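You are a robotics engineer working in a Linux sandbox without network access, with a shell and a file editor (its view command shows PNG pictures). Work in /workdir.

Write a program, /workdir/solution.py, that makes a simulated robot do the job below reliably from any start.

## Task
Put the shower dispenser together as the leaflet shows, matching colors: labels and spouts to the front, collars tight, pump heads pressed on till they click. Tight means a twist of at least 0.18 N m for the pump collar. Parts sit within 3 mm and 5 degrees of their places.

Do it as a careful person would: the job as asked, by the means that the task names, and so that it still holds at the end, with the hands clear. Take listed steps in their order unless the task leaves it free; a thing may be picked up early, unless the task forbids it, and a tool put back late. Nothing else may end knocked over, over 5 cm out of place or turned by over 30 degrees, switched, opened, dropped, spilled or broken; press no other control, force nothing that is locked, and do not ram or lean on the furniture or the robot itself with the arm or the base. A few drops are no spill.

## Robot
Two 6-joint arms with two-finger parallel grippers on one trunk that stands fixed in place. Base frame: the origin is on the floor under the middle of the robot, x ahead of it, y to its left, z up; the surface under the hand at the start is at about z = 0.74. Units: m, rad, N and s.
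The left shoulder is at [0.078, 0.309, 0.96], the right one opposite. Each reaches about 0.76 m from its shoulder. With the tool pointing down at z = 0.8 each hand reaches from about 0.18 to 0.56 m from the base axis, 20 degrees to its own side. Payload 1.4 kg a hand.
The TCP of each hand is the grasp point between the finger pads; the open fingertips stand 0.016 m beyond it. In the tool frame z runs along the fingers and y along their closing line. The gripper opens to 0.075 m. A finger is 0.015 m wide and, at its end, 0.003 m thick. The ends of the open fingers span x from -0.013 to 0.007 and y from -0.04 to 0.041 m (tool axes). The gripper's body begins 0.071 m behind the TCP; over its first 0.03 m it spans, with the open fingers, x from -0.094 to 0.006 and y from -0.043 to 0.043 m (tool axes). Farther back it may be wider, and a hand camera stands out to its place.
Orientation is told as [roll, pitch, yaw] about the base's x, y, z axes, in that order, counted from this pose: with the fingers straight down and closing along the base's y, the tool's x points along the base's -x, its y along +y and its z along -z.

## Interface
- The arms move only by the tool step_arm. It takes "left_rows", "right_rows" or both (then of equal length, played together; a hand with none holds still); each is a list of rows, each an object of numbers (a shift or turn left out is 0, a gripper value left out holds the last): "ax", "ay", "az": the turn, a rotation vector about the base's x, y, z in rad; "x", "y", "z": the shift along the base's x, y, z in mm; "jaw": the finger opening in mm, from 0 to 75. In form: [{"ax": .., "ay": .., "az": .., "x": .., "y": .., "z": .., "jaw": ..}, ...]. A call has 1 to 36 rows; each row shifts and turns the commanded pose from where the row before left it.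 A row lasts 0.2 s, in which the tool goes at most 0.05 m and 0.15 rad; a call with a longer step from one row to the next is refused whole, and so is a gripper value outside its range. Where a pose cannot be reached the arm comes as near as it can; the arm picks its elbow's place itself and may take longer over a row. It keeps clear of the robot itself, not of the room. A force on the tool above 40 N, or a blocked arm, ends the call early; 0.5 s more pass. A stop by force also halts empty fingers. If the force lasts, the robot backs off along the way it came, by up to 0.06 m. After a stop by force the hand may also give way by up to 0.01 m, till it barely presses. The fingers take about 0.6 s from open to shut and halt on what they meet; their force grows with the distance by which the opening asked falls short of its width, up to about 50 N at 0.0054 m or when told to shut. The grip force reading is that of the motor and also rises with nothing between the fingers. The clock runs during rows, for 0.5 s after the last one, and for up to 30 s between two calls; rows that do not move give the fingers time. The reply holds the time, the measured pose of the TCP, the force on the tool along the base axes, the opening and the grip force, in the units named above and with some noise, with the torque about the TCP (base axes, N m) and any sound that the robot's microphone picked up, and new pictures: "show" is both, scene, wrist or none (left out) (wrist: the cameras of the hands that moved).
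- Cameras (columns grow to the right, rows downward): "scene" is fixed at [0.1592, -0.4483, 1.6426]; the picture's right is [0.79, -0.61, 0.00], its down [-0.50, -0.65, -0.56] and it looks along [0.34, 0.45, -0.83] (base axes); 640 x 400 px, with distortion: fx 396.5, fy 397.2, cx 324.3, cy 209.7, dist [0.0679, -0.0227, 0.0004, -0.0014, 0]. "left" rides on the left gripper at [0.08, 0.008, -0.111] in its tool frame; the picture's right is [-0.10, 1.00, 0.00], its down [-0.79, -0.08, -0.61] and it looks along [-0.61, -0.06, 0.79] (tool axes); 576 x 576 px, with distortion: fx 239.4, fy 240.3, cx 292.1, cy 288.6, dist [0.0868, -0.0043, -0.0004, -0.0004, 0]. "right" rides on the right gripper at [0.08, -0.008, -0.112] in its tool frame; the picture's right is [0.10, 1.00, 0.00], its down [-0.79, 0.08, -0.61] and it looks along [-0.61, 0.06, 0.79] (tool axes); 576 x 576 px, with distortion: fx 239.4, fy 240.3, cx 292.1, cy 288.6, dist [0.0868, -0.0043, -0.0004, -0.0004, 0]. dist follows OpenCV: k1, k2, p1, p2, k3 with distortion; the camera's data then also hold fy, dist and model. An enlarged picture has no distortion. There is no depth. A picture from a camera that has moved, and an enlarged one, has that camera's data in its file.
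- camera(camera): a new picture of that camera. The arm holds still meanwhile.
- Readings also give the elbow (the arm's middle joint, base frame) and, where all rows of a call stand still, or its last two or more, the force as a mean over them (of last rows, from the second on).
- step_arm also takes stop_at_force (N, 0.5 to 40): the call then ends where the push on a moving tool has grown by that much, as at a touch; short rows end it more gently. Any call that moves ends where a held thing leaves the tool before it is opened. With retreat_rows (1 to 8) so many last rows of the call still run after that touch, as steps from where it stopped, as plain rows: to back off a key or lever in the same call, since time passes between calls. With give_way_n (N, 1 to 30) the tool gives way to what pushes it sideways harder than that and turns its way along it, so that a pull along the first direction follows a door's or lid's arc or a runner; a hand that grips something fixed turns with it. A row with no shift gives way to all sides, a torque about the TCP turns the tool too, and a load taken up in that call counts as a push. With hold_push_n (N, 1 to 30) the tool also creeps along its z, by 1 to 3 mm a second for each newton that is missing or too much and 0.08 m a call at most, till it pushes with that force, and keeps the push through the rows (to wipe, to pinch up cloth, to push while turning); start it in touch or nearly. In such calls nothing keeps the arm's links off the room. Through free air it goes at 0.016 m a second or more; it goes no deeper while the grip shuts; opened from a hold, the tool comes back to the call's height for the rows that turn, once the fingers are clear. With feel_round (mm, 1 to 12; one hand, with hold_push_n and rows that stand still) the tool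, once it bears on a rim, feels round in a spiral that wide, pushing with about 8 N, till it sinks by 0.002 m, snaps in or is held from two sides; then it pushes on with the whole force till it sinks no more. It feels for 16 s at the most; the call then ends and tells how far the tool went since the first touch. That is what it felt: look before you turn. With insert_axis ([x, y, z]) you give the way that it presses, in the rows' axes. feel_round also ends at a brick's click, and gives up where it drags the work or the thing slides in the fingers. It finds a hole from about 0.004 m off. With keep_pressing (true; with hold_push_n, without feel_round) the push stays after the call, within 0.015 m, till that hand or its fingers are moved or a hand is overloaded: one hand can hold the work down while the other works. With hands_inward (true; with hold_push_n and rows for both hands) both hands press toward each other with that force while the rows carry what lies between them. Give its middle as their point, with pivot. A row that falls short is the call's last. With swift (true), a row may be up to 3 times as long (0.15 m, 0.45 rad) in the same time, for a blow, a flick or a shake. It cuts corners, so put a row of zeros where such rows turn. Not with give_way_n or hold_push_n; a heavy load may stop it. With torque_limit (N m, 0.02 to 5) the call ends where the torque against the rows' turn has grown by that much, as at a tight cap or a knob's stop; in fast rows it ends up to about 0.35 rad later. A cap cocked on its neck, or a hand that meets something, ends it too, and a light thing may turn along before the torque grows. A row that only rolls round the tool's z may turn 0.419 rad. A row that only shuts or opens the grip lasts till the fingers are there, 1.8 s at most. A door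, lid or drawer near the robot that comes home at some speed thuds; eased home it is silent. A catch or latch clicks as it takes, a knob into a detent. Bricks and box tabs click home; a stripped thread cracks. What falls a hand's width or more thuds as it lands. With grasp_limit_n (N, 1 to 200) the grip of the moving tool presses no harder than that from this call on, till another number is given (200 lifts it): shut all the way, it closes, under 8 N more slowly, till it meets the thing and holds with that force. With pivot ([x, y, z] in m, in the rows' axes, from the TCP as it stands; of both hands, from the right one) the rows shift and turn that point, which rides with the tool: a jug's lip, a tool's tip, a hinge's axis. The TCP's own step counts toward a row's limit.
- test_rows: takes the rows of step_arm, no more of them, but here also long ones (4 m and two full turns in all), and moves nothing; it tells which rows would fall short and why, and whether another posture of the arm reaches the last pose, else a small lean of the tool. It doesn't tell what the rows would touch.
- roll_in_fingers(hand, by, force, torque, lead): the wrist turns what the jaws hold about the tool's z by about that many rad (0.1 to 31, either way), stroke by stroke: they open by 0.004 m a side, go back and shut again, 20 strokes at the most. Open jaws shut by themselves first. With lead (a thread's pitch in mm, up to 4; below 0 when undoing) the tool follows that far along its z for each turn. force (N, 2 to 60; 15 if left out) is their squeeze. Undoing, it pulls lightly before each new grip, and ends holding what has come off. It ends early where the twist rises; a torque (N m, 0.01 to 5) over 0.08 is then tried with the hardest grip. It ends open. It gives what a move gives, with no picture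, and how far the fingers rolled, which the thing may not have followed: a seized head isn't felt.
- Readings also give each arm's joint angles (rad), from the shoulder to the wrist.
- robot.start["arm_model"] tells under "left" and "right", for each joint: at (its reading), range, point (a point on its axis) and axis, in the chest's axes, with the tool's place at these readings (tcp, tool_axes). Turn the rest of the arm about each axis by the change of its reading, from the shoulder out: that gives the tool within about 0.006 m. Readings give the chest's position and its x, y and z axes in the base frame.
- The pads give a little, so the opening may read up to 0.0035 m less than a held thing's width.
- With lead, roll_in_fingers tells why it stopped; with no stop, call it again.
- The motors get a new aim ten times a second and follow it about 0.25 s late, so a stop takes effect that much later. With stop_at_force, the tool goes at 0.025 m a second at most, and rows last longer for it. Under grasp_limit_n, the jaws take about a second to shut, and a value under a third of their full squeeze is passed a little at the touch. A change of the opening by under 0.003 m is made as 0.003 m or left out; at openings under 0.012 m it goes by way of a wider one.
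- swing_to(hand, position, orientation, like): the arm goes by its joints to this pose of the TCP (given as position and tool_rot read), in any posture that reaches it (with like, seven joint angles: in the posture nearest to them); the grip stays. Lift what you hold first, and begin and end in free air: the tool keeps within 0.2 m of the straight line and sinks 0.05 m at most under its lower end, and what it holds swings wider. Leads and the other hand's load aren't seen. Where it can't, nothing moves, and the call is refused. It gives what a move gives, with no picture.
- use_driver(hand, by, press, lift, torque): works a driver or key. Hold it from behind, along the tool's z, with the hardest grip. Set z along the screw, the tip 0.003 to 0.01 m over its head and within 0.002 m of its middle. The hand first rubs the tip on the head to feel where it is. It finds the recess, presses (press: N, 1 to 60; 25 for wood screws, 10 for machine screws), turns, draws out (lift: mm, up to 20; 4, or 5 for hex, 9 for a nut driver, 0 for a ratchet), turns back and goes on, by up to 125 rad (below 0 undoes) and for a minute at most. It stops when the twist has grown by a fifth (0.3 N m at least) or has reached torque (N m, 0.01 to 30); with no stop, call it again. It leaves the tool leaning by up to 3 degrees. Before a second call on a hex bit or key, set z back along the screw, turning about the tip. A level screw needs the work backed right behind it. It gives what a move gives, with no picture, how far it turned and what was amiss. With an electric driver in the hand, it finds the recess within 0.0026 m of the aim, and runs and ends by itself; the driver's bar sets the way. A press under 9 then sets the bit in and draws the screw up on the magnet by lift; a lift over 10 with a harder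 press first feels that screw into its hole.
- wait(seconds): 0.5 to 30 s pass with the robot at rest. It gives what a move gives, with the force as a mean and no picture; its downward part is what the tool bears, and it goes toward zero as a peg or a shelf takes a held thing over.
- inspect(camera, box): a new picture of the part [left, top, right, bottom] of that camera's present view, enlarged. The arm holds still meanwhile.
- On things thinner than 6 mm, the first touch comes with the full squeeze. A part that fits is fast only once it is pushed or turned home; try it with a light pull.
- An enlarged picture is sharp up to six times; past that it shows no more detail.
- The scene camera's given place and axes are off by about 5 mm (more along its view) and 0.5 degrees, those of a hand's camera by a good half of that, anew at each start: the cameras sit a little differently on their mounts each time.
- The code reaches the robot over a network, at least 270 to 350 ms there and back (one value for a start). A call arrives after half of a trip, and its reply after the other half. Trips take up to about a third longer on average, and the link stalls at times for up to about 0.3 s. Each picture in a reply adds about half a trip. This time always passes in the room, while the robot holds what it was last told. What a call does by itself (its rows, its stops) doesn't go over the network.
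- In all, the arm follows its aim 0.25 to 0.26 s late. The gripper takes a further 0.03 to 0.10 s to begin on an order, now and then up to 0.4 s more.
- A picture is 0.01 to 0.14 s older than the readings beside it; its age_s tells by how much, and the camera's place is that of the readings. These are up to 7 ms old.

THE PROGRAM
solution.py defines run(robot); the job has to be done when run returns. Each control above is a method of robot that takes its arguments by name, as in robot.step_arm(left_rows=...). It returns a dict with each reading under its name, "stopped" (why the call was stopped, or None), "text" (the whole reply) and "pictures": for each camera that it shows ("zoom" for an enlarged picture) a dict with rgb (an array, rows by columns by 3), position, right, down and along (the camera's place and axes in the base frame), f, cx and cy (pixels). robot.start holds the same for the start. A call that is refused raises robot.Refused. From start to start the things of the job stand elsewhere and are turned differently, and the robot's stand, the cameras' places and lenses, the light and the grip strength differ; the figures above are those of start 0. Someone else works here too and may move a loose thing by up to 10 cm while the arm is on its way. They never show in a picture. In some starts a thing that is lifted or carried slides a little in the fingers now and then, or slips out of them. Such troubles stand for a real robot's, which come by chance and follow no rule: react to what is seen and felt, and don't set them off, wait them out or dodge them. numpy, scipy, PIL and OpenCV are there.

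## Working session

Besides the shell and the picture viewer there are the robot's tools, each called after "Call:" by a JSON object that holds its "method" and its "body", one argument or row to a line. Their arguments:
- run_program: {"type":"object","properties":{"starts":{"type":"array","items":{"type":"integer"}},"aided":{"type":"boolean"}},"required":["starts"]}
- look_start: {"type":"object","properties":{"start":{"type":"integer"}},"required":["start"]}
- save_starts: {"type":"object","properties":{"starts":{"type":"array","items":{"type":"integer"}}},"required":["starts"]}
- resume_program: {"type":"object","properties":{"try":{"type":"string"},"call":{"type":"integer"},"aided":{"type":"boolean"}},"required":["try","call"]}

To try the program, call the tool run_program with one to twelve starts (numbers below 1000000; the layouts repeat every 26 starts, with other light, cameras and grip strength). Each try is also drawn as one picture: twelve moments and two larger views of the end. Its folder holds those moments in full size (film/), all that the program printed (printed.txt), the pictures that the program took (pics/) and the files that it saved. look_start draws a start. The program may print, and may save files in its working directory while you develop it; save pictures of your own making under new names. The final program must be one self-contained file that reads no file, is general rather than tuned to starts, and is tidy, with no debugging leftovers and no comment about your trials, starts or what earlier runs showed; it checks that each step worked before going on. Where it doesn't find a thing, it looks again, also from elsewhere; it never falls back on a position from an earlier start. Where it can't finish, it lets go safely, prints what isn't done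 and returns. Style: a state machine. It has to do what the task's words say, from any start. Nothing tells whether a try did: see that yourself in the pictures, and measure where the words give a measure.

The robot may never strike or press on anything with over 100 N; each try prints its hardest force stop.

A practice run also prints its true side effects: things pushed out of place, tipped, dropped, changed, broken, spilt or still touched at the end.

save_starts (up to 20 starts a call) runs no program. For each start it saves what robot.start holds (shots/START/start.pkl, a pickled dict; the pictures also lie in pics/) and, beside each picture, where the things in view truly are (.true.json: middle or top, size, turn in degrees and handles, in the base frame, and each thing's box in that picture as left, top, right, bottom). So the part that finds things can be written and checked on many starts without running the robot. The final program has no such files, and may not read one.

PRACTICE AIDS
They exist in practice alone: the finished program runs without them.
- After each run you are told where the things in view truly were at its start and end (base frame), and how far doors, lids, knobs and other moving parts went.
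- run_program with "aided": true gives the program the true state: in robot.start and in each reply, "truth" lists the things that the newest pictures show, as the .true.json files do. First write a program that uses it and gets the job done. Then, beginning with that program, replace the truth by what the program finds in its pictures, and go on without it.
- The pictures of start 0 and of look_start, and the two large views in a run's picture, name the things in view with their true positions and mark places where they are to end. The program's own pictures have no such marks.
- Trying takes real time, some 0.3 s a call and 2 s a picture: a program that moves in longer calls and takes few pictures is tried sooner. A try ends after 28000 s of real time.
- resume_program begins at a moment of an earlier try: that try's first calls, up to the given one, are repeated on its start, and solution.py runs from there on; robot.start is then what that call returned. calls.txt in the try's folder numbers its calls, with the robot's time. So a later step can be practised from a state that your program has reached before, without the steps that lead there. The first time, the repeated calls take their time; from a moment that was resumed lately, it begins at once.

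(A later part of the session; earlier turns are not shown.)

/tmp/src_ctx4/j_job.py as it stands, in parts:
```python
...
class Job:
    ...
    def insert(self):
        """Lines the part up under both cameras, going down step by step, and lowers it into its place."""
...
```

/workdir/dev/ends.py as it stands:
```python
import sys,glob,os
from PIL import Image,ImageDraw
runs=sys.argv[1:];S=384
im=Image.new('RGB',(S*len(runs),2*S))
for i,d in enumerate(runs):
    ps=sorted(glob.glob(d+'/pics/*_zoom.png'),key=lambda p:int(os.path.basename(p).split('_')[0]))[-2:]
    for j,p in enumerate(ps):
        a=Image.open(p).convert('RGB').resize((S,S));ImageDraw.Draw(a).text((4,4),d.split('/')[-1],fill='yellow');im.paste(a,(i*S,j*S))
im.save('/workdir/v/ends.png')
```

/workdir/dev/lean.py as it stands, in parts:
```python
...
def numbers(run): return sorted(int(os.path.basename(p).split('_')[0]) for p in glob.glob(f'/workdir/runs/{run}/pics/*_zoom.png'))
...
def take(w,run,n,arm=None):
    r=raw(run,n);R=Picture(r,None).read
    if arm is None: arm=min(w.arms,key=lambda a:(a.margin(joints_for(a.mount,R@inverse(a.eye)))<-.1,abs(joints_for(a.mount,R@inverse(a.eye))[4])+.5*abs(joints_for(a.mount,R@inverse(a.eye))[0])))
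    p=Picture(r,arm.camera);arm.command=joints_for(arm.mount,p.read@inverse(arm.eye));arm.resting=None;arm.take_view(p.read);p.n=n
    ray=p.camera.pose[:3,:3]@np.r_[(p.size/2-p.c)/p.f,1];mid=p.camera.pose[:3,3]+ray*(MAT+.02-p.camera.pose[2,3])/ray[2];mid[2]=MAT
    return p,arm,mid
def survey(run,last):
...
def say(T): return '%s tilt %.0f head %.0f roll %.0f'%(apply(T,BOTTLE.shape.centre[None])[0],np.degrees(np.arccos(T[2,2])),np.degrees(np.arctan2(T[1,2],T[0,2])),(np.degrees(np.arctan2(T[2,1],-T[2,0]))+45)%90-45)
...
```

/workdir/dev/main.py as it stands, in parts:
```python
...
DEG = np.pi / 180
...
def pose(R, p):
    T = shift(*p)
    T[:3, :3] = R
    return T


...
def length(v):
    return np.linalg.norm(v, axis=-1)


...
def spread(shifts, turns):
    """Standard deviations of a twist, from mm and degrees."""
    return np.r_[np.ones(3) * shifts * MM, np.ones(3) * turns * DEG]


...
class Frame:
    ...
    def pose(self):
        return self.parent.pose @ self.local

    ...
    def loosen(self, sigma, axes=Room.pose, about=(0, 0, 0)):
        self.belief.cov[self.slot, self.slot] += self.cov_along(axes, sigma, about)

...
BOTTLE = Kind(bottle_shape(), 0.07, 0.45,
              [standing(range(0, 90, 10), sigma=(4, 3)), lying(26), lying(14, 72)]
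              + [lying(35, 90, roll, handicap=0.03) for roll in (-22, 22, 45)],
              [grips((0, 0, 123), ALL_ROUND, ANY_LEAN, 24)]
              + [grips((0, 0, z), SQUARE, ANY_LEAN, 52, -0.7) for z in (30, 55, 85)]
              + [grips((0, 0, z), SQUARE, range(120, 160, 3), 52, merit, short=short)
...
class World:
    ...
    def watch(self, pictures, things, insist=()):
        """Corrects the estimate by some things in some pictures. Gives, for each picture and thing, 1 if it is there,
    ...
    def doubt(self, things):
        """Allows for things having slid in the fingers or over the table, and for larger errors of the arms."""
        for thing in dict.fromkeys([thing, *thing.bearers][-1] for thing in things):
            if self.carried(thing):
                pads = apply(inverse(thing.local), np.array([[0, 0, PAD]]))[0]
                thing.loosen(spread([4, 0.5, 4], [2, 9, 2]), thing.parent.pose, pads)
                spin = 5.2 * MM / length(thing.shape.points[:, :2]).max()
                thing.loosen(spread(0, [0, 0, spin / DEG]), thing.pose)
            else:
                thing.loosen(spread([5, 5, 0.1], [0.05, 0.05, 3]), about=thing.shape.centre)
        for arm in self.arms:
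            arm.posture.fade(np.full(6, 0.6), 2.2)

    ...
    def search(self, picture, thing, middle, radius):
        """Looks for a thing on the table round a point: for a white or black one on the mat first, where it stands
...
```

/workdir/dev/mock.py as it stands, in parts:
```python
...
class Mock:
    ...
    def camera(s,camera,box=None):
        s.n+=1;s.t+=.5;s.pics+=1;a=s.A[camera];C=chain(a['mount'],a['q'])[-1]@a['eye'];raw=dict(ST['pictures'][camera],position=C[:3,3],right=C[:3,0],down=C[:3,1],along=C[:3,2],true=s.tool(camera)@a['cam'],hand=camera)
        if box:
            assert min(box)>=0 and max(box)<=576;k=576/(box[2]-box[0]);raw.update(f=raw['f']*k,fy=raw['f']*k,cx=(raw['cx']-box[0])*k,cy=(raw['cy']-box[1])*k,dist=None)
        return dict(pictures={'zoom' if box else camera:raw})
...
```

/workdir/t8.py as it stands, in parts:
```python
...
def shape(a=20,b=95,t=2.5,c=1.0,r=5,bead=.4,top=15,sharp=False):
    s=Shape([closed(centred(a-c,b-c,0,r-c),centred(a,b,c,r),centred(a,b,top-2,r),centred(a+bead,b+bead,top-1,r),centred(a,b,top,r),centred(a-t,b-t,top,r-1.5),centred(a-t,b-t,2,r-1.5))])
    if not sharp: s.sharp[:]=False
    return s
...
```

```bash
cd /workdir; sed -n 1,312p src/j_job.py; cat /tmp/l2.py; cat dev/lean.py
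```

```text
# ------------------------------------------------------------------------------------------------------- the job

REGIONS = np.array([(-0.04, 0.0), (0.01, -0.26), (-0.05, 0.25), (0.13, 0.3), (0.12, 0.0), (-0.08, 0.42), (0.25, 0.42),
                    (-0.1, -0.4), (0.2, -0.38), (-0.12, -0.14), (0.25, 0.14)])
REGION_RADIUS = 0.15
RACK_SLOTS = shift(0, np.array([0.05, 0.0, -0.05]), (119 - FLANGE) * MM)
PUMP_SEAT, COLLAR_SEAT, HEAD_SEAT = NECK_TOP - FLANGE, 117.0, 152.0
THREAD_LENGTH, THREAD_PITCH, COLLAR_PADS = 6.0, 3.0, 130.0
SQUEEZE, PAD_GIVE = 8 * MM, 4.5 * MM
LIGHT_GRIP, FULL_GRIP = 15, 200
HANDY_DISTANCE, MOST_PULL = 0.5, 0.04       # for the holder, which has to end within 5 cm of where it stood
PRESSES = (5, 9, 12, 14.5, 17, 19.5, 22, 24)
TIGHT = 0.38                        # as it is read: the twist that is asked for, and twice the wrist's friction
ROCKING = {BOTTLE: spread([0.5, 0.5, 0.3], 1.0), YOKE: spread([2, 2, 0.6], [0.5, 1.0, 1.0])}
MOST_FAILURES, MOST_TROUBLES, MOST_SEARCHES, MOST_SECONDS = 12, 40, 2, 2400


def disc(middle, radius):
    a = np.arange(8) * np.pi / 4
    return middle + np.c_[radius * np.cos(a), radius * np.sin(a), np.zeros(8)]


def sockets_by(dots):
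    """The socket of each colour, if what was seen of the dots leaves no doubt."""
    *_, (second, _), (best, order) = sorted((dots[range(3), order].sum(), order) for order in permutations(range(3)))
    return order if best > second + 0.4 else None


@dataclass(eq=False)
class Step:
    """A part, and its place in the frame of the part that bears it."""
    thing: Thing
    support: Thing
    place: np.ndarray
    screwed: bool = False
    turned: float = 0.0
    done: bool = False
    failures: int = 0

    @property
    def goal(self):
        return self.support.pose @ self.place

    def goal_like(self, T):
        """Of the poses that the part may have in its place, the one nearest to a pose."""
        kind, yaw = self.thing.kind, yaw_of(inverse(self.goal) @ T)
        return self.goal @ turn(Z, yaw if kind.round else max(np.array(kind.yaws) * DEG, key=lambda a: np.cos(a - yaw)))

    @property
    def nearest_goal(self):
        return self.goal_like(self.thing.pose)

    @property
    def stuck(self):
        """Whether the part must not be lifted: the holder, or a head on its stem, which would take the bottle along."""
        kind, off = self.thing.kind, (self.thing.pose - self.goal)[:3, 3]
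        return kind is HOLDER or kind is HEAD and length(off[:2]) < 7 * MM and off[Z] < 7.5 * MM

    @property
    def fitted(self):
        thing, off = self.thing, inverse(self.nearest_goal) @ self.thing.pose
        return (thing.front_seen and length(apply(off, thing.shape.centre[None])[0] - thing.shape.centre) < 3 * MM
                and length(rotvec(off)) < 4.5 * DEG)


class Job:
    """The state machine. Each state does its work, checks it and returns the next state."""

    def __init__(self, robot):
        self.world = World(robot.start)
        self.planner = Planner(self.world)
        self.driver = Driver(robot, self.world, self.planner)
        self.stages, self.step, self.move = [], None, None
        self.origin = None          # where the held part was taken
        self.rims = []              # that the held part has yet to pass
        self.turns = None           # the grips of a stroke on a collar
        self.misses = self.setbacks = self.troubles = 0     # at this rim, with this grip, and in all
        self.searches = 0           # of the whole table, in vain

    @property
    def steps(self):
        return [step for stage in self.stages for step in stage]

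    @property
    def spent(self):
        """Whether it is time to give up."""
        return (self.troubles > MOST_TROUBLES or self.searches > MOST_SEARCHES
                or self.driver.reply['time_s'] > MOST_SECONDS
                or any(step.failures >= MOST_FAILURES for step in self.steps if not step.done))

    # Looking

    def rest_pose(self, arm):
        return arm.joints(shift(0.27, 0.37 * arm.side, 1.06) @ leaning(0.0, 12 * DEG))

    def go(self, arm, q, jaw=None):
        """Takes an arm to some joint angles; the other one makes way if it has to."""
        other, travel = self.world.other(arm), self.driver.travel
        crowded = self.planner.apart(arm, np.linspace(arm.q, q, 8)[1:]).min() < self.planner.berth
        if crowded or not travel(arm, q, jaw):
            travel(other, self.rest_pose(other))
            if not travel(arm, q, jaw):
                raise Trouble(f'there is no free way for the {arm.name} arm')

    def view(self, arm, points, heading, elevation, distance, busy=None):
        q = self.planner.viewpoint(arm, points, heading, elevation, distance, busy)
        if q is not None and np.abs(q - arm.q).max() > 0.02:
            self.go(arm, q, None if arm.held else OPEN)
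        return q is not None

    def look(self, arms, points, border, *things, insist=()):
        """Takes pictures of some points with some hands' cameras, and watches things in them."""
        return self.world.watch([self.driver.picture(arm, points, border) for arm in arms], things, insist)

    def sees(self, arm, thing, border):
        """Whether a hand's camera shows a thing about where it is thought to be."""
        return self.look([arm], thing.points, border, *thing.bearers[::-1], thing, insist=[thing])[0, -1] > 0

    def examine(self, thing):
        """Looks at a thing from new sides, till it is seen where it is thought to be."""
        arms = sorted(self.world.arms, key=lambda arm: -arm.side * thing.centre[Y])
        for heading, elevation in ((-30, 50), (-70, 30)):
            for arm in arms:
                if self.view(arm, thing.points, arm.side * heading * DEG, elevation * DEG, 0.28 + thing.shape.radius,
                             self.world.other(arm).q[None]):
                    if self.sees(arm, thing, 0.03):
                        return True
        return False

    def scan(self, arm, middle, heading, wanted, radius=REGION_RADIUS):
        """Looks at a part of the table, for the wanted things among others."""
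        world = self.world
        if not self.view(arm, disc(middle + [0, 0, 0.02], 0.5 * radius), heading, 62 * DEG, 0.46):
            return None
        picture = self.driver.picture(arm, disc(middle + [0, 0, 0.02], radius + 0.04))
        world.watch([picture], [thing for thing in world.known() if length(thing.centre - middle) < radius + 0.12])
        for thing in wanted:
            if not thing.known:
                world.search(picture, thing, middle, radius + 0.03)
        return picture

    def find(self, thing, near):
        """Searches the table for a thing, from where it was expected outwards, with both hands' cameras."""
        world = self.world
        thing.known = False
        regions = apply(world.board, np.c_[REGIONS, np.zeros(len(REGIONS))])
        regions = [np.r_[near[:2], MAT], *regions[np.argsort(length(regions - near))]]
        for second in (False, True):
            for middle in regions:
                arm = world.arms[int((middle[Y] < 0) != (second and abs(middle[Y]) < 0.22))]
                other = world.other(arm)
                if length((other.pose[:3, 3] - middle)[:2]) < 0.2:
                    self.go(other, self.rest_pose(other))
                self.scan(arm, middle, arm.side * (0.7 if second and middle[Y] * arm.side > 0.22 else -0.3), [thing])
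                if thing.known:
                    return
        self.searches += 1
        raise Trouble(f'the {thing.name} is nowhere to be seen')

    def locate(self, step):
        """Finds a part that has gone out of sight: in its place or in the rack if it was last seen over that, else on
        the table."""
        thing, near, rack = step.thing, step.thing.centre, self.world.rack
        slots = [(rack, rack.pose @ slot) for slot in RACK_SLOTS if thing.kind is PUMP]
        for bearer, T in [(step.support, step.nearest_goal)] + slots:
            if length((thing.pose - T)[:2, 3]) < 0.02 and thing.tilt < 30 * DEG:
                thing.restart(bearer, T, spread([1.5, 1.5, 5], [3, 3, 8]))
                thing.known = self.examine(thing)
        if not thing.known:
            self.find(thing, near)

    def bearers(self):
        """What the part goes on, and what else tells where that is."""
        world, step = self.world, self.step
        if step.support is world.holder:
            return [world.holder] + world.bottles * (step.thing.kind is YOKE)
        bottle = [step.support, *step.support.bearers][-2]
        return [bottle] + [thing for thing in world.known(step.thing) if bottle in thing.bearers or thing is world.yoke]

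    def unsettle(self):
        """Allows for the part having slid in the fingers, and for what it goes on having been pushed."""
        arm, step = self.move.arm, self.step
        if arm.held:
            arm.held.loosen(spread(0.6, 0.8), arm.pose, inverse(arm.held.local)[:3, 3])
        self.world.holder.loosen(spread([1.5, 1.5, 0], [0, 0, 0.7]))
        for bearer in [step.support, *step.support.bearers][:-1]:
            bearer.loosen(spread([0.3, 0.3, 0], 0.15))

    def post(self, arm, points, busy):
        """Sets the idle hand's camera to watch some points from its own side."""
        self.view(self.world.other(arm), points, arm.side * 55 * DEG, 30 * DEG, 0.34, busy)

    def watch_joint(self):
        """Looks at the part and at what it goes on with both cameras, and sees that both are there."""
        arm, thing, bearers = self.move.arm, self.step.thing, self.bearers()
        points = np.vstack([thing.points, apply(self.step.nearest_goal, thing.shape.points)])
        if bearers[0].kind is BOTTLE:
            points = np.vstack([points, apply(bearers[0].pose, disc(np.array([0, 0, SHOULDER * MM]), 0.02))])
        seen = self.look([arm, self.world.other(arm)], points, 0.02, *bearers, thing, insist=[bearers[0], thing]) > 0
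        if not seen[:, :-1].any():
            self.world.holder.known = False
            raise Trouble(f'the {bearers[0].name} is not where it was')
        if not seen[:, -1].any():
            raise Trouble(f'the {thing.name} is not where it should be')

    # States: finding out what to do

    def survey(self):
        """Finds the holder and the parts, and reads from the dots which bottle goes where."""
        world, (left, right) = self.world, self.world.arms
        fingers = np.array([(x, y, z) for x, z in ((0, 0.016), (-0.05, -0.03)) for y in (-0.05, 0.05)])
        for arm in world.arms:
            world.check_mount(self.driver.picture(arm, apply(arm.pose, fingers), 0.01), arm)
        for x, y in ((0.5, 0.05), (0.55, -0.1), (0.55, 0.2), (0.4, 0.0)):
            if not world.holder.known:
                self.scan(left, np.array([x, y, MAT]), -0.3, [world.holder], 0.2)
        if not world.holder.known:
            self.searches += 1
            raise Trouble('the holder is nowhere to be seen')
        middles = apply(world.board, np.c_[REGIONS, np.zeros(len(REGIONS))])
        dots = world.read_dots(self.scan(left, middles[0], -0.4, [world.trough]))
        for region, heading in ((2, -0.1), (3, 0.0), (3, -0.8), (3, 0.7)):
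            if region == 2 or not all(np.diff(np.sort(bottle.label))[-1] > 0.7 for bottle in world.bottles):
                self.scan(left, middles[region], heading, world.bottles + world.heads)
        dots += world.read_dots(self.scan(right, middles[0], 0.4, [world.trough]))
        self.scan(right, middles[1], 0.1, [world.rack, world.yoke] + world.collars)
        if not world.rack.known:
            self.find(world.rack, middles[1])
        for pump, slot in zip(world.pumps, RACK_SLOTS):
            pump.restart(world.rack, world.rack.pose @ slot, spread([1, 1, 0.3], [1, 1, 0.1]), (0, 0, FLANGE * MM))
            pump.known = True
        for thing in world.things:
            if not thing.known:
                self.find(thing, middles[2 if thing.kind in (BOTTLE, HEAD) else 0 if thing is world.trough else 1])
        for arm, heading in ((left, 0.0), (right, 0.0), (left, -1.0), (right, 1.0)):
            if not sockets_by(dots):
                dots += world.read_dots(self.scan(arm, world.holder.pose[:3, 3], heading, []))
        if not sockets_by(dots):
            self.searches += 1
            raise Trouble('the dots in the holder cannot be made out')
        self.lay_out(sockets_by(dots))
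        return self.choose

    def lay_out(self, sockets):
        """Lists the leaflet's steps, given the socket of each colour. A far holder is drawn nearer on the way."""
        world, holder = self.world, self.world.holder
        from_left = sorted(range(3), key=lambda k: -sockets[k])
        bottles, heads = [world.bottles[k] for k in from_left], [world.heads[k] for k in from_left]
        collars = sorted(world.collars, key=lambda collar: -collar.centre[Y])
        pull, loose = min(holder.centre[X] - HANDY_DISTANCE, MOST_PULL), shift(z=(COLLAR_SEAT + THREAD_LENGTH) * MM)
        self.stages = [
            [Step(world.trough, holder, shift(-33.35 * MM, 0, FLOOR * MM))],
            [Step(holder, Room, shift(-pull) @ holder.pose, done=pull < 0.015)],
            [Step(world.bottles[k], holder, shift(SOCKET_X * MM, SOCKETS[sockets[k]] * MM, FLOOR * MM))
             for k in from_left[::-1]],
            [Step(world.yoke, holder, shift(SOCKET_X * MM, 0, (FLOOR + SHOULDER) * MM))],
            [Step(pump, bottle, shift(z=PUMP_SEAT * MM)) for pump, bottle in zip(world.pumps, bottles)],
            [Step(collar, bottle, loose) for collar, bottle in zip(collars, bottles)],
            [Step(collar, bottle, shift(z=COLLAR_SEAT * MM), True) for collar, bottle in zip(collars, bottles)],
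            [Step(head, pump, shift(z=(HEAD_SEAT - PUMP_SEAT) * MM)) for head, pump in zip(heads, world.pumps)][::-1]]

    def choose(self):
        """Picks the next part of the leaflet's present step, and the way to move it."""
        world = self.world
        steps = next(([step for step in stage if not step.done] for stage in self.stages
                      if not all(step.done for step in stage)), None)
        if steps is None:
            return self.review
        holding = any(arm.held for arm in world.arms)
        for stand in (world.holder, world.rack):
            if not (stand.known or self.spent or holding and self.setbacks > 2):
                stand.known = self.examine(stand)
                if not stand.known:
                    self.find(stand, stand.centre)
        if holding:
            return self.carry
        if self.spent:
            return self.finish
        steps.sort(key=lambda step: (step.thing.known, step.failures, step.thing.tilt > 30 * DEG))
        for self.step in steps:
            thing = self.step.thing
            if self.step.screwed:
                return self.reach
            if not thing.known:
                self.locate(self.step)
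                self.step.done = self.step.fitted
                return self.choose
            thing.face_label()
            self.move = (self.planner.move(thing, self.step.goal, self.step.failures % 5 < 4)
                         or self.planner.move(thing, self.step.goal))
            if self.move:
                return self.approach
            if thing is world.holder:
                self.step.done = True
                return self.choose
        self.step.thing.known = False
        raise Trouble(f'no grip reaches the {self.step.thing.name}')

    # States: taking a part to its place

    def over(self, thing, grip):
        """The tool's pose on a thing, and how far up from there the fingertips are well clear of the thing."""
        tool = thing.pose @ grip
        around = thing.points - tool[:3, 3]
        return tool, (around[length(around[:, :2]) < 0.06] @ way_up(tool)).max(initial=0.0) + TIPS_OVER

    def post_at_place(self, also):
        move, thing = self.move, self.step.thing
        over = shift(z=np.array([0.0, thing.kind.entry, thing.kind.rims[-1][0] * MM + OVER_RIM])) @ move.target
        points = np.vstack([apply(over[-1], thing.shape.points), disc(over[-1, :3, 3], 0.012)])
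        self.post(move.arm, points, np.vstack([also, move.arm.joints(over @ move.grip)]))

import sys;sys.path.insert(0,'/workdir/dev')
from lean import *
run,last,a,z=sys.argv[1],*map(int,sys.argv[2:5]);C=np.array(eval(sys.argv[5]))
w=survey(run,last);b=w.bottles[1];left=w.arms[0];print(b.known,say(b.pose));ims=[]
for t in w.things:
    if t not in(w.holder,w.rack,b): t.known=False
base=None
for n in [n for n in numbers(run) if a<=n<=z]:
    p,arm,mid=take(w,run,n,left);d=length(p.camera.pose[:3,3]-C)
    if d>.28:
        k=b.known;b.known=False;r=w.search(p,b,mid,.18);b.known=k or r;print(n,'far',r,say(b.pose))
    elif b.known:
        s=w.belief.save();out=[]
        for sp in (spread([2,2,.1],[.1,.1,2]),spread(3,2),spread(5,3),spread(7,4),spread(10,6)):
            b.loosen(sp,about=b.shape.centre);m=w.match(p,b);out.append('%.2f'%m.support);w.belief.restore(s);s=w.belief.save()
        print(n,'near',out,m.points,say(p.camera.pose@m.T));ims.append(draw(p,m.T,im=draw(p,inverse(p.camera.pose)@b.pose,(255,0,0))))
ims=[cv2.resize(i[::-1,::-1],(300,300),interpolation=cv2.INTER_AREA) for i in ims];ims+=[ims[0]*0]*(-len(ims)%6)
cv2.imwrite('/workdir/v/a.png',np.vstack([np.hstack(ims[i:i+6]) for i in range(0,len(ims),6)])[...,::-1])
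import sys,json,glob;sys.path.insert(0,'/workdir/dev')
from harness import *
from PIL import Image
np.set_printoptions(precision=3)
def raw(run,n,kind='zoom'):
    b=f'/workdir/runs/{run}/pics/{n:03d}_{kind}';r=json.load(open(b+'.json'));r['rgb']=np.array(Image.open(b+'.png').convert('RGB'));return r
def numbers(run): return sorted(int(os.path.basename(p).split('_')[0]) for p in glob.glob(f'/workdir/runs/{run}/pics/*_zoom.png'))
def world(run):
    s=int(run.split('start')[1]);st=pickle.load(open(f'/workdir/shots/{s}/start.pkl','rb'));w=World(st);return w
def take(w,run,n,arm=None):
    r=raw(run,n);R=Picture(r,None).read
    if arm is None: arm=min(w.arms,key=lambda a:(a.margin(joints_for(a.mount,R@inverse(a.eye)))<-.1,abs(joints_for(a.mount,R@inverse(a.eye))[4])+.5*abs(joints_for(a.mount,R@inverse(a.eye))[0])))
    p=Picture(r,arm.camera);arm.command=joints_for(arm.mount,p.read@inverse(arm.eye));arm.resting=None;arm.take_view(p.read);p.n=n
    ray=p.camera.pose[:3,:3]@np.r_[(p.size/2-p.c)/p.f,1];mid=p.camera.pose[:3,3]+ray*(MAT+.02-p.camera.pose[2,3])/ray[2];mid[2]=MAT
    return p,arm,mid
def survey(run,last):
    w=world(run)
    for k,n in enumerate([n for n in numbers(run) if n<=last]):
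        p,arm,mid=take(w,run,n,w.arms[k] if k<2 else None)
        if k<2: w.check_mount(p,arm);continue
        if not w.holder.known: w.search(p,w.holder,mid,.23);continue
        w.watch([p],[t for t in w.known() if length(t.centre-mid)<.27])
        for t in w.bottles+w.heads+[w.rack]:
            if not t.known and (t.kind is RACK)==(arm.side<0) and w.search(p,t,mid,.18): print(n,'found',t.name,t.centre,'%.0f'%np.degrees(t.tilt))
    return w
def say(T): return '%s tilt %.0f head %.0f roll %.0f'%(apply(T,BOTTLE.shape.centre[None])[0],np.degrees(np.arccos(T[2,2])),np.degrees(np.arctan2(T[1,2],T[0,2])),(np.degrees(np.arctan2(T[2,1],-T[2,0]))+45)%90-45)
def draw(p,T,col=(255,255,0),im=None):
    im=p.rgb.astype(np.uint8).copy() if im is None else im;pts,_,_=outline(p,BOTTLE.shape,T,np.zeros((0,3,3)))
    for u in p.project(apply(T,pts)): cv2.circle(im,(int(u[0]),int(u[1])),1,col,-1)
    return im
```

```bash
cd /workdir; python3 - <<'E'
p='src/g_world.py';s=open(p).read()
old='''            else:
                thing.loosen(spread([5, 5, 0.1], [0.05, 0.05, 3]), about=thing.shape.centre)
'''
new='''            elif thing.kind is BOTTLE and thing.tilt > 30 * DEG:        # it may be propped up on something
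                thing.loosen(spread(6, 3.5), about=thing.shape.centre)
            else:
                thing.loosen(spread([5, 5, 0.1], [0.05, 0.05, 3]), about=thing.shape.centre)
'''
assert s.count(old)==1;open(p,'w').write(s.replace(old,new))
E
./build.sh; diff solution.py dev/main.py
cat > /tmp/l3.py <<'E'
import sys;sys.path.insert(0,'/workdir/dev')
from lean import *
run,last,a,z=sys.argv[1],*map(int,sys.argv[2:5]);C=np.array(eval(sys.argv[5]))
w=survey(run,last);b=w.bottles[1];left=w.arms[0];print(b.known,say(b.pose))
for t in w.things:
    if t not in(w.holder,w.rack,b): t.known=False
for n in [n for n in numbers(run) if a<=n<=z]:
    p,arm,mid=take(w,run,n,left);d=length(p.camera.pose[:3,3]-C)
    if d>.28:
        k=b.known;b.known=False;r=w.search(p,b,mid,.18);b.known=k or r;print(n,'far',r,say(b.pose))
    elif b.known:
        b.loosen(spread([2,2,.1],[.1,.1,2]),about=b.shape.centre);r=w.watch([p],[b],[b]);print(n,'near',r,say(b.pose))
E
time python3 /tmp/l3.py 028_start1068 31 139 196 "[.665,.451,.785]"; nproc
```

```text
1119a1120,1121
>             elif thing.kind is BOTTLE and thing.tilt > 30 * DEG:        # it may be propped up on something
>                 thing.loosen(spread(6, 3.5), about=thing.shape.centre)
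7 found purple head [0.315 0.302 0.76 ] 0
9 found teal bottle [0.409 0.417 0.811] 0
9 found orange bottle [0.497 0.297 0.812] 1
9 found teal head [0.316 0.446 0.76 ] 0
9 found orange head [0.316 0.376 0.76 ] 0
21 found rack [ 0.548 -0.131  0.807] 0
False [0.    0.    0.065] tilt 0 head 0 roll 0
141 far True [0.664 0.449 0.775] tilt 66 head 2 roll 2
143 far False [0.664 0.449 0.775] tilt 66 head 2 roll 2
146 near [[-1.]] [0.664 0.449 0.775] tilt 66 head 2 roll 2
148 far False [0.664 0.449 0.775] tilt 66 head 2 roll 2
151 near [[1.]] [0.655 0.452 0.782] tilt 70 head 0 roll 0
153 far False [0.655 0.452 0.782] tilt 70 head 0 roll 0
155 far False [0.655 0.452 0.782] tilt 70 head 0 roll 0
158 near [[1.]] [0.651 0.452 0.784] tilt 70 head 1 roll 0
160 near [[1.]] [0.653 0.452 0.784] tilt 70 head 1 roll -1
164 near [[1.]] [0.653 0.452 0.785] tilt 70 head 1 roll -0
166 far False [0.653 0.452 0.785] tilt 70 head 1 roll -0
167 far False [0.653 0.452 0.785] tilt 70 head 1 roll -0
169 far False [0.653 0.452 0.785] tilt 70 head 1 roll -0
172 near [[1.]] [0.652 0.452 0.785] tilt 70 head 0 roll -0
174 far True [0.663 0.448 0.775] tilt 67 head 2 roll 1
176 far False [0.663 0.448 0.775] tilt 67 head 2 roll 1
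179 near [[1.]] [0.657 0.452 0.783] tilt 70 head 0 roll 1
181 far True [0.661 0.447 0.773] tilt 67 head 2 roll 1
183 far False [0.661 0.447 0.773] tilt 67 head 2 roll 1
186 near [[1.]] [0.65  0.45  0.781] tilt 70 head 0 roll 0
188 far True [0.663 0.447 0.774] tilt 67 head 2 roll 2
190 far False [0.663 0.447 0.774] tilt 67 head 2 roll 2
193 near [[1.]] [0.652 0.45  0.781] tilt 71 head 1 roll 0
195 near [[1.]] [0.655 0.448 0.782] tilt 72 head -1 roll 1
2
real	0m24.170s
user	0m25.532s
sys	0m0.092s
```

```bash
cd /workdir; time timeout 300 python3 dev/mock.py 0 2 | tail -8
```

```text
The dispenser is together.
0 [ 0.55 -0.02] placed 14  t=1219 cpu=90 pics=250 trR36 hoR41* boL37* boL54* boL16* boL28* boR30 boL1* boL82* boR37 boR15* boL37 yoR48 puR60 puR48 puR48 coR48 coR42 coR35 orR42 heL0* heL42 heR42 {('left', 'yoke'): (-3, 475), ('right', 'yoke'): (-4, 549), ('right', 'pump 3'): (-12, 549), ('right', 'collar 3'): (-9, 549), ('right', 'orange bottle'): (-6, 549)}  [9, 11, 9]
The dispenser is together.
1 [ 0.5  -0.02] placed 14  t=1024 cpu=56 pics=219 trR17 hoR30* boL37* boL44 boL45* boR23 boL68 yoR41 puR48 puR41 puR41 coR41 coR35 coR28 orL47 heR42 heL0* heL30 {('right', 'collar 2'): (-1, 445), ('right', 'pump 3'): (-1, 445), ('right', 'pump 2'): (-2, 457)}  [7, 9, 7]
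real	2m15.195s
user	2m21.228s
sys	0m5.704s
```

```bash
cd /workdir; cp dev/main.py solution.py; rm -rf src_v3; cp -r src src_v3; python3 -c "import ast;ast.parse(open('solution.py').read())"; awk 'length>120' solution.py | wc -l
```

```text
0
```

Call:
{"method": "run_program", "body": {
  "starts": [1094,1115,1113,1092,1097,1109]
}}

```text
start 1094: the program ran to its end; ended at 1027 s after 599 calls; force stops 0; side effects: none; picture: runs/030_start1094/film.png
truly, at the start (base frame, m): square shampoo bottle middle [0.425, 0.417, 0.812], turned -150.0 degrees; dip tube pump middle [0.558, -0.08, 0.831], turned -90.0 degrees; square conditioner bottle middle [0.665, 0.451, 0.785], turned -89.0 degrees; dip tube pump middle [0.558, -0.13, 0.831], turned -90.0 degrees; square body wash bottle middle [0.513, 0.298, 0.812], turned 3.0 degrees; dip tube pump middle [0.558, -0.18, 0.831], turned -90.0 degrees; bamboo neck yoke middle [0.353, -0.125, 0.763], turned -90.0 degrees; long drip trough middle [0.333, 0.13, 0.755], turned -90.0 degrees; pump collar middle [0.453, -0.06, 0.757], turned -90.0 degrees; teal pump head middle [0.332, 0.446, 0.759], turned -75.0 degrees; pump collar middle [0.453, -0.125, 0.757], turned -90.0 degrees; purple pump head middle [0.332, 0.301, 0.759], turned -110.0 degrees; pump collar middle [0.435, -0.173, 0.757], turned -10.0 degrees; orange pump head middle [0.331, 0.375, 0.759], turned -90.0 degrees; dispenser board middle [0.448, 0.13, 0.803], turned -90.0 degrees; bamboo dispenser holder middle [0.492, 0.13, 0.766], turned -90.0 degrees
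truly, at the end (base frame, m): square shampoo bottle middle [0.516, 0.199, 0.82], turned -91.0 degrees; dip tube pump middle [0.516, 0.199, 0.849], turned -67.0 degrees; square conditioner bottle middle [0.515, 0.131, 0.82], turned -92.0 degrees; dip tube pump middle [0.515, 0.131, 0.849], turned -73.0 degrees; square body wash bottle middle [0.514, 0.063, 0.82], turned -91.0 degrees; dip tube pump middle [0.515, 0.063, 0.849], turned -68.0 degrees; bamboo neck yoke middle [0.515, 0.132, 0.864], turned -90.0 degrees; long drip trough middle [0.457, 0.131, 0.763], turned -91.0 degrees; pump collar middle [0.516, 0.199, 0.881], turned -39.0 degrees; teal pump head middle [0.499, 0.199, 0.92], turned -92.0 degrees; pump collar middle [0.515, 0.131, 0.881], turned -89.0 degrees; purple pump head middle [0.499, 0.132, 0.92], turned -92.0 degrees; pump collar middle [0.514, 0.063, 0.881], turned -7.0 degrees; orange pump head middle [0.498, 0.064, 0.92], turned -93.0 degrees; dispenser board middle [0.445, 0.132, 0.803], turned -90.0 degrees; bamboo dispenser holder middle [0.49, 0.132, 0.766], turned -91.0 degrees
The dispenser is together.

start 1115: the program ran to its end; ended at 272 s after 143 calls; force stops 0; side effects: none; picture: runs/030_start1115/film.png
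truly, at the start (base frame, m): square shampoo bottle middle [0.472, 0.183, 0.812], turned -7.0 degrees; dip tube pump middle [0.558, -0.18, 0.831], turned -90.0 degrees; square conditioner bottle middle [0.661, 0.27, 0.794], turned -173.0 degrees; dip tube pump middle [0.558, -0.23, 0.831], turned -90.0 degrees; square body wash bottle middle [0.592, 0.192, 0.812], turned -95.0 degrees; dip tube pump middle [0.558, -0.28, 0.831], turned -90.0 degrees; bamboo neck yoke middle [0.353, -0.225, 0.763], turned -90.0 degrees; long drip trough middle [0.333, 0.03, 0.755], turned -90.0 degrees; pump collar middle [0.462, -0.143, 0.757], turned -69.0 degrees; teal pump head middle [0.344, 0.355, 0.759], turned 126.0 degrees; pump collar middle [0.453, -0.225, 0.757], turned -90.0 degrees; purple pump head middle [0.332, 0.201, 0.759], turned -110.0 degrees; pump collar middle [0.453, -0.29, 0.757], turned -90.0 degrees; orange pump head middle [0.331, 0.275, 0.759], turned -90.0 degrees
truly, at the end (base frame, m): square shampoo bottle middle [0.518, 0.098, 0.82], turned -90.0 degrees; dip tube pump middle [0.558, -0.18, 0.831], turned -90.0 degrees; square conditioner bottle middle [0.661, 0.267, 0.794], turned -161.0 degrees; dip tube pump middle [0.558, -0.23, 0.831], turned -90.0 degrees; square body wash bottle middle [0.519, -0.038, 0.82], turned -90.0 degrees; dip tube pump middle [0.558, -0.28, 0.831], turned -90.0 degrees; bamboo neck yoke middle [0.353, -0.225, 0.763], turned -90.0 degrees; long drip trough middle [0.46, 0.029, 0.763], turned -90.0 degrees; pump collar middle [0.462, -0.143, 0.757], turned -69.0 degrees; teal pump head middle [0.344, 0.355, 0.759], turned 126.0 degrees; pump collar middle [0.453, -0.225, 0.757], turned -90.0 degrees; purple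 pump head middle [0.332, 0.201, 0.759], turned -110.0 degrees; pump collar middle [0.453, -0.29, 0.757], turned -90.0 degrees; orange pump head middle [0.331, 0.275, 0.759], turned -90.0 degrees
Trouble in the state approach: the purple bottle is not where it was seen
Trouble in the state choose: no grip reaches the purple bottle
Trouble in the state approach: the purple bottle is not where it was seen
Trouble in the state approach: the purple bottle is not where it was seen
Trouble in the state choose: no grip reaches the purple bottle
Trouble in the state choose: no grip reaches the purple bottle
Trouble in the state choose: no grip reaches the purple bottle
Trouble in the state choose: no grip reaches the purple bottle
Trouble in the state choose: no grip reaches the purple bottle
Trouble in the state approach: the purple bottle is not where it was seen
Trouble in the state approach: the purple bottle is not where it was seen
Trouble in the state approach: the purple bottle is not where it was seen
Not done: purple bottle, yoke, pump 1, pump 2, pump 3, collar 1, collar 2, collar 3, orange head, purple head, teal head.

start 1113: the program ran to its end; ended at 1003 s after 614 calls; force stops 0; side effects: none; picture: runs/030_start1113/film.png
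truly, at the start (base frame, m): square shampoo bottle middle [0.438, 0.165, 0.812], turned -78.0 degrees; dip tube pump middle [0.558, -0.28, 0.831], turned -90.0 degrees; square conditioner bottle middle [0.643, 0.227, 0.808], turned -46.0 degrees; dip tube pump middle [0.558, -0.33, 0.831], turned -90.0 degrees; square body wash bottle middle [0.525, 0.134, 0.812], turned -80.0 degrees; dip tube pump middle [0.558, -0.38, 0.831], turned -90.0 degrees; bamboo neck yoke middle [0.353, -0.325, 0.763], turned -90.0 degrees; long drip trough middle [0.314, -0.111, 0.755], turned -104.0 degrees; pump collar middle [0.453, -0.26, 0.757], turned -90.0 degrees; teal pump head middle [0.332, 0.246, 0.759], turned -75.0 degrees; pump collar middle [0.453, -0.325, 0.757], turned -90.0 degrees; purple pump head middle [0.351, 0.066, 0.759], turned 102.0 degrees; pump collar middle [0.451, -0.38, 0.757], turned 13.0 degrees; orange pump head middle [0.359, 0.182, 0.759], turned -52.0 degrees; dispenser board middle [0.448, -0.07, 0.803], turned -90.0 degrees; bamboo dispenser holder middle [0.493, -0.07, 0.766], turned -90.0 degrees
truly, at the end (base frame, m): square shampoo bottle middle [0.519, -0.001, 0.82], turned -90.0 degrees; dip tube pump middle [0.52, -0.002, 0.849], turned -75.0 degrees; square conditioner bottle middle [0.518, -0.07, 0.82], turned -91.0 degrees; dip tube pump middle [0.518, -0.07, 0.849], turned -72.0 degrees; square body wash bottle middle [0.518, -0.137, 0.82], turned -90.0 degrees; dip tube pump middle [0.519, -0.138, 0.849], turned -68.0 degrees; bamboo neck yoke middle [0.518, -0.069, 0.864], turned 90.0 degrees; long drip trough middle [0.459, -0.07, 0.763], turned -90.0 degrees; pump collar middle [0.519, -0.001, 0.881], turned -89.0 degrees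; teal pump head middle [0.503, -0.001, 0.92], turned -91.0 degrees; pump collar middle [0.518, -0.07, 0.881], turned -87.0 degrees; purple pump head middle [0.501, -0.069, 0.92], turned -91.0 degrees; pump collar middle [0.518, -0.137, 0.881], turned 33.0 degrees; orange pump head middle [0.502, -0.137, 0.92], turned -92.0 degrees
The dispenser is together.

start 1092: the program ran to its end; ended at 1355 s after 832 calls; force stops 0; side effects: none; picture: runs/030_start1092/film.png
truly, at the start (base frame, m): square shampoo bottle middle [0.536, 0.308, 0.812], turned 41.0 degrees; dip tube pump middle [0.658, -0.23, 0.831], turned -90.0 degrees; square conditioner bottle middle [0.563, 0.21, 0.812], turned 172.0 degrees; dip tube pump middle [0.658, -0.28, 0.831], turned -90.0 degrees; square body wash bottle middle [0.664, 0.173, 0.812], turned 139.0 degrees; dip tube pump middle [0.658, -0.33, 0.831], turned -90.0 degrees; bamboo neck yoke middle [0.453, -0.275, 0.763], turned -90.0 degrees; long drip trough middle [0.431, 0.025, 0.755], turned 127.0 degrees; pump collar middle [0.553, -0.21, 0.757], turned -90.0 degrees; teal pump head middle [0.462, 0.294, 0.759], turned 178.0 degrees; pump collar middle [0.553, -0.275, 0.757], turned -90.0 degrees; purple pump head middle [0.432, 0.151, 0.759], turned -110.0 degrees; pump collar middle [0.553, -0.34, 0.757], turned -90.0 degrees; orange pump head middle [0.431, 0.225, 0.759], turned -90.0 degrees
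truly, at the end (base frame, m): square shampoo bottle middle [0.587, 0.043, 0.82], turned -92.0 degrees; dip tube pump middle [0.587, 0.043, 0.849], turned -74.0 degrees; square conditioner bottle middle [0.584, -0.024, 0.82], turned -92.0 degrees; dip tube pump middle [0.585, -0.024, 0.849], turned -77.0 degrees; square body wash bottle middle [0.583, -0.093, 0.82], turned -92.0 degrees; dip tube pump middle [0.582, -0.093, 0.849], turned -79.0 degrees; bamboo neck yoke middle [0.583, -0.024, 0.864], turned -91.0 degrees; long drip trough middle [0.527, -0.023, 0.763], turned 88.0 degrees; pump collar middle [0.587, 0.043, 0.881], turned -91.0 degrees; teal pump head middle [0.57, 0.043, 0.92], turned -91.0 degrees; pump collar middle [0.584, -0.024, 0.881], turned -82.0 degrees; purple pump head middle [0.568, -0.023, 0.92], turned -92.0 degrees; pump collar middle [0.583, -0.093, 0.881], turned -72.0 degrees; orange pump head middle [0.565, -0.093, 0.92], turned -90.0 degrees
Trouble in the state align: the label of the orange bottle is on another side
Trouble in the state lower: the purple bottle does not go down into its place
Trouble in the state verify: the pump 1 is not in its place
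Trouble in the state screw: the fingers closed to 43 mm on the collar 2
Trouble in the state reach: the orange bottle is not where it was
Trouble in the state reach: the orange bottle is not where it was
Trouble in the state grasp: the orange head is not between the fingers
Trouble in the state press: the left arm was stopped: stopped in row 1 (left hand): the arm was blocked; the commanded pose is now the measured one
The dispenser is together.

start 1097: the program ran to its end; ended at 1186 s after 743 calls; force stops 0; side effects: none; picture: runs/030_start1097/film.png
truly, at the start (base frame, m): square shampoo bottle middle [0.523, 0.212, 0.812], turned -52.0 degrees; dip tube pump middle [0.658, -0.23, 0.831], turned -90.0 degrees; square conditioner bottle middle [0.661, 0.29, 0.812], turned -68.0 degrees; dip tube pump middle [0.658, -0.28, 0.831], turned -90.0 degrees; square body wash bottle middle [0.684, 0.169, 0.812], turned -91.0 degrees; dip tube pump middle [0.658, -0.33, 0.831], turned -90.0 degrees; bamboo neck yoke middle [0.453, -0.275, 0.763], turned -90.0 degrees; long drip trough middle [0.433, -0.02, 0.755], turned -90.0 degrees; pump collar middle [0.553, -0.21, 0.757], turned -90.0 degrees; teal pump head middle [0.432, 0.296, 0.759], turned -75.0 degrees; pump collar middle [0.553, -0.275, 0.757], turned -90.0 degrees; purple pump head middle [0.476, 0.122, 0.759], turned 132.0 degrees; pump collar middle [0.533, -0.352, 0.757], turned 28.0 degrees; orange pump head middle [0.431, 0.225, 0.759], turned -90.0 degrees
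truly, at the end (base frame, m): square shampoo bottle middle [0.586, 0.043, 0.82], turned -92.0 degrees; dip tube pump middle [0.586, 0.043, 0.849], turned -76.0 degrees; square conditioner bottle middle [0.584, -0.024, 0.82], turned -93.0 degrees; dip tube pump middle [0.584, -0.024, 0.849], turned -71.0 degrees; square body wash bottle middle [0.582, -0.093, 0.82], turned -92.0 degrees; dip tube pump middle [0.582, -0.092, 0.849], turned -74.0 degrees; bamboo neck yoke middle [0.585, -0.026, 0.864], turned -92.0 degrees; long drip trough middle [0.526, -0.023, 0.763], turned -92.0 degrees; pump collar middle [0.586, 0.043, 0.881], turned -92.0 degrees; teal pump head middle [0.569, 0.044, 0.92], turned -92.0 degrees; pump collar middle [0.584, -0.024, 0.881], turned -100.0 degrees; purple pump head middle [0.567, -0.023, 0.92], turned -94.0 degrees; pump collar middle [0.582, -0.093, 0.881], turned 35.0 degrees; orange pump head middle [0.565, -0.092, 0.92], turned -92.0 degrees
Trouble in the state grasp: the fingers closed to 36 mm on the yoke
The dispenser is together.

start 1109: the program ran to its end; ended at 1094 s after 641 calls; force stops 0; side effects: none; picture: runs/030_start1109/film.png
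truly, at the start (base frame, m): square shampoo bottle middle [0.401, 0.185, 0.812], turned -105.0 degrees; dip tube pump middle [0.508, -0.28, 0.831], turned -90.0 degrees; square conditioner bottle middle [0.555, 0.26, 0.812], turned -166.0 degrees; dip tube pump middle [0.508, -0.33, 0.831], turned -90.0 degrees; square body wash bottle middle [0.479, 0.205, 0.812], turned 176.0 degrees; dip tube pump middle [0.508, -0.38, 0.831], turned -90.0 degrees; bamboo neck yoke middle [0.303, -0.325, 0.763], turned -90.0 degrees; long drip trough middle [0.283, -0.07, 0.755], turned -90.0 degrees; pump collar middle [0.403, -0.26, 0.757], turned -90.0 degrees; teal pump head middle [0.285, 0.256, 0.759], turned 166.0 degrees; pump collar middle [0.403, -0.325, 0.757], turned -90.0 degrees; purple pump head middle [0.273, 0.11, 0.759], turned -80.0 degrees; pump collar middle [0.403, -0.39, 0.757], turned -90.0 degrees; orange pump head middle [0.281, 0.175, 0.759], turned -90.0 degrees; dispenser board middle [0.398, -0.07, 0.803], turned -90.0 degrees; bamboo dispenser holder middle [0.443, -0.07, 0.766], turned -90.0 degrees
truly, at the end (base frame, m): square shampoo bottle middle [0.47, -0.002, 0.82], turned -91.0 degrees; dip tube pump middle [0.47, -0.002, 0.849], turned -54.0 degrees; square conditioner bottle middle [0.469, -0.07, 0.82], turned -90.0 degrees; dip tube pump middle [0.469, -0.069, 0.849], turned -71.0 degrees; square body wash bottle middle [0.469, -0.138, 0.82], turned -91.0 degrees; dip tube pump middle [0.469, -0.138, 0.849], turned -53.0 degrees; bamboo neck yoke middle [0.468, -0.07, 0.864], turned -90.0 degrees; long drip trough middle [0.411, -0.068, 0.763], turned -90.0 degrees; pump collar middle [0.47, -0.002, 0.881], turned -61.0 degrees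; teal pump head middle [0.453, -0.002, 0.92], turned -92.0 degrees; pump collar middle [0.469, -0.07, 0.881], turned -2.0 degrees; purple pump head middle [0.452, -0.069, 0.92], turned -91.0 degrees; pump collar middle [0.469, -0.138, 0.881], turned -2.0 degrees; orange pump head middle [0.452, -0.137, 0.92], turned -92.0 degrees; dispenser board middle [0.398, -0.07, 0.803], turned -90.0 degrees
Trouble in the state align: the label of the purple bottle is on another side
The dispenser is together.
```

```bash
cd /workdir; python3 dev/ends.py runs/030_*; ls runs/030_start1115/pics | wc -l; cat runs/030_start1115/calls.txt | cut -c1-90 | sed -n '1,145p' | awk '{printf "%s | ", $0; if (NR%3==0) print ""}' | cut -c1-220
```

```text
138
1 0.2 s inspect | 2 0.8 s inspect | 3 4.0 s step_arm | 
4 4.3 s inspect | 5 6.4 s step_arm | 6 6.7 s inspect | 
7 9.8 s step_arm | 8 10.1 s inspect | 9 16.5 s step_arm | 
10 16.8 s inspect | 11 21.0 s step_arm | 12 21.3 s inspect | 
13 24.9 s step_arm | 14 25.2 s inspect | 15 28.1 s step_arm | 
16 31.7 s step_arm | 17 32.0 s inspect | 18 34.9 s step_arm | 
19 35.2 s inspect | 20 41.7 s step_arm | 21 45.4 s step_arm | 
22 45.7 s inspect | 23 47.6 s step_arm | 24 47.9 s inspect | 
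25 49.8 s step_arm | 26 51.4 s step_arm | 27 52.8 s step_arm | 
28 54.1 s step_arm | 29 55.7 s step_arm | 30 56.0 s inspect | 
31 58.1 s step_arm | 32 58.7 s inspect | 33 59.1 s inspect | 
34 61.6 s step_arm | 35 62.0 s inspect | 36 62.5 s inspect | 
37 64.7 s step_arm | 38 65.0 s inspect | 39 65.5 s inspect | 
40 67.8 s step_arm | 41 68.1 s inspect | 42 68.6 s inspect | 
43 70.5 s step_arm | 44 72.1 s step_arm | 45 72.4 s inspect | 
46 72.9 s inspect | 47 75.2 s step_arm | 48 76.6 s step_arm | 
49 78.0 s step_arm | 50 78.4 s inspect | 51 78.9 s inspect | 
52 81.3 s step_arm | 53 82.6 s step_arm | 54 84.0 s step_arm | 
55 84.3 s inspect | 56 84.8 s inspect | 57 87.7 s step_arm | 
58 91.6 s step_arm | 59 91.9 s inspect | 60 93.9 s step_arm | 
61 94.3 s inspect | 62 96.2 s step_arm | 63 97.9 s step_arm | 
64 99.5 s step_arm | 65 99.9 s inspect | 66 103.0 s step_arm | 
67 103.6 s inspect | 68 104.1 s inspect | 69 106.1 s step_arm | 
70 106.5 s inspect | 71 107.0 s inspect | 72 109.3 s step_arm | 
73 110.9 s step_arm | 74 112.7 s step_arm | 75 113.9 s step_arm | 
76 115.5 s step_arm | 77 115.8 s inspect | 78 116.3 s inspect | 
79 121.1 s step_arm | 80 123.1 s step_arm | 81 126.0 s step_arm | 
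82 126.3 s inspect | 83 128.4 s step_arm | 84 128.8 s inspect | 
85 130.4 s step_arm | 86 132.1 s step_arm | 87 133.8 s step_arm | 
88 134.1 s inspect | 89 138.4 s step_arm | 90 139.0 s inspect | 
91 139.5 s inspect | 92 141.7 s step_arm | 93 142.0 s inspect | 
94 142.5 s inspect | 95 144.8 s step_arm | 96 146.2 s step_arm | 
97 146.5 s inspect | 98 147.0 s inspect | 99 149.1 s step_arm | 
100 150.8 s step_arm | 101 152.4 s step_arm | 102 152.7 s inspect | 
103 153.2 s inspect | 104 155.8 s step_arm | 105 157.7 s step_arm | 
106 159.3 s step_arm | 107 161.0 s step_arm | 108 162.2 s step_arm | 
109 163.6 s step_arm | 110 163.9 s inspect | 111 164.4 s inspect | 
112 174.7 s step_arm | 113 175.0 s inspect | 114 177.7 s step_arm | 
115 178.1 s inspect | 116 180.3 s inspect | 117 191.3 s step_arm | 
118 191.6 s inspect | 119 194.5 s step_arm | 120 194.9 s inspect | 
121 205.9 s step_arm | 122 206.2 s inspect | 123 209.0 s step_arm | 
124 209.3 s inspect | 125 211.5 s inspect | 126 213.5 s inspect | 
127 215.8 s inspect | 128 218.1 s inspect | 129 220.3 s inspect | 
130 231.8 s step_arm | 131 232.1 s inspect | 132 233.9 s step_arm | 
133 236.4 s step_arm | 134 236.8 s inspect | 135 248.2 s step_arm | 
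136 248.5 s inspect | 137 250.0 s step_arm | 138 252.6 s step_arm | 
139 252.9 s inspect | 140 264.0 s step_arm | 141 264.3 s inspect | 
142 268.1 s step_arm | 143 271.3 s step_arm | 
```

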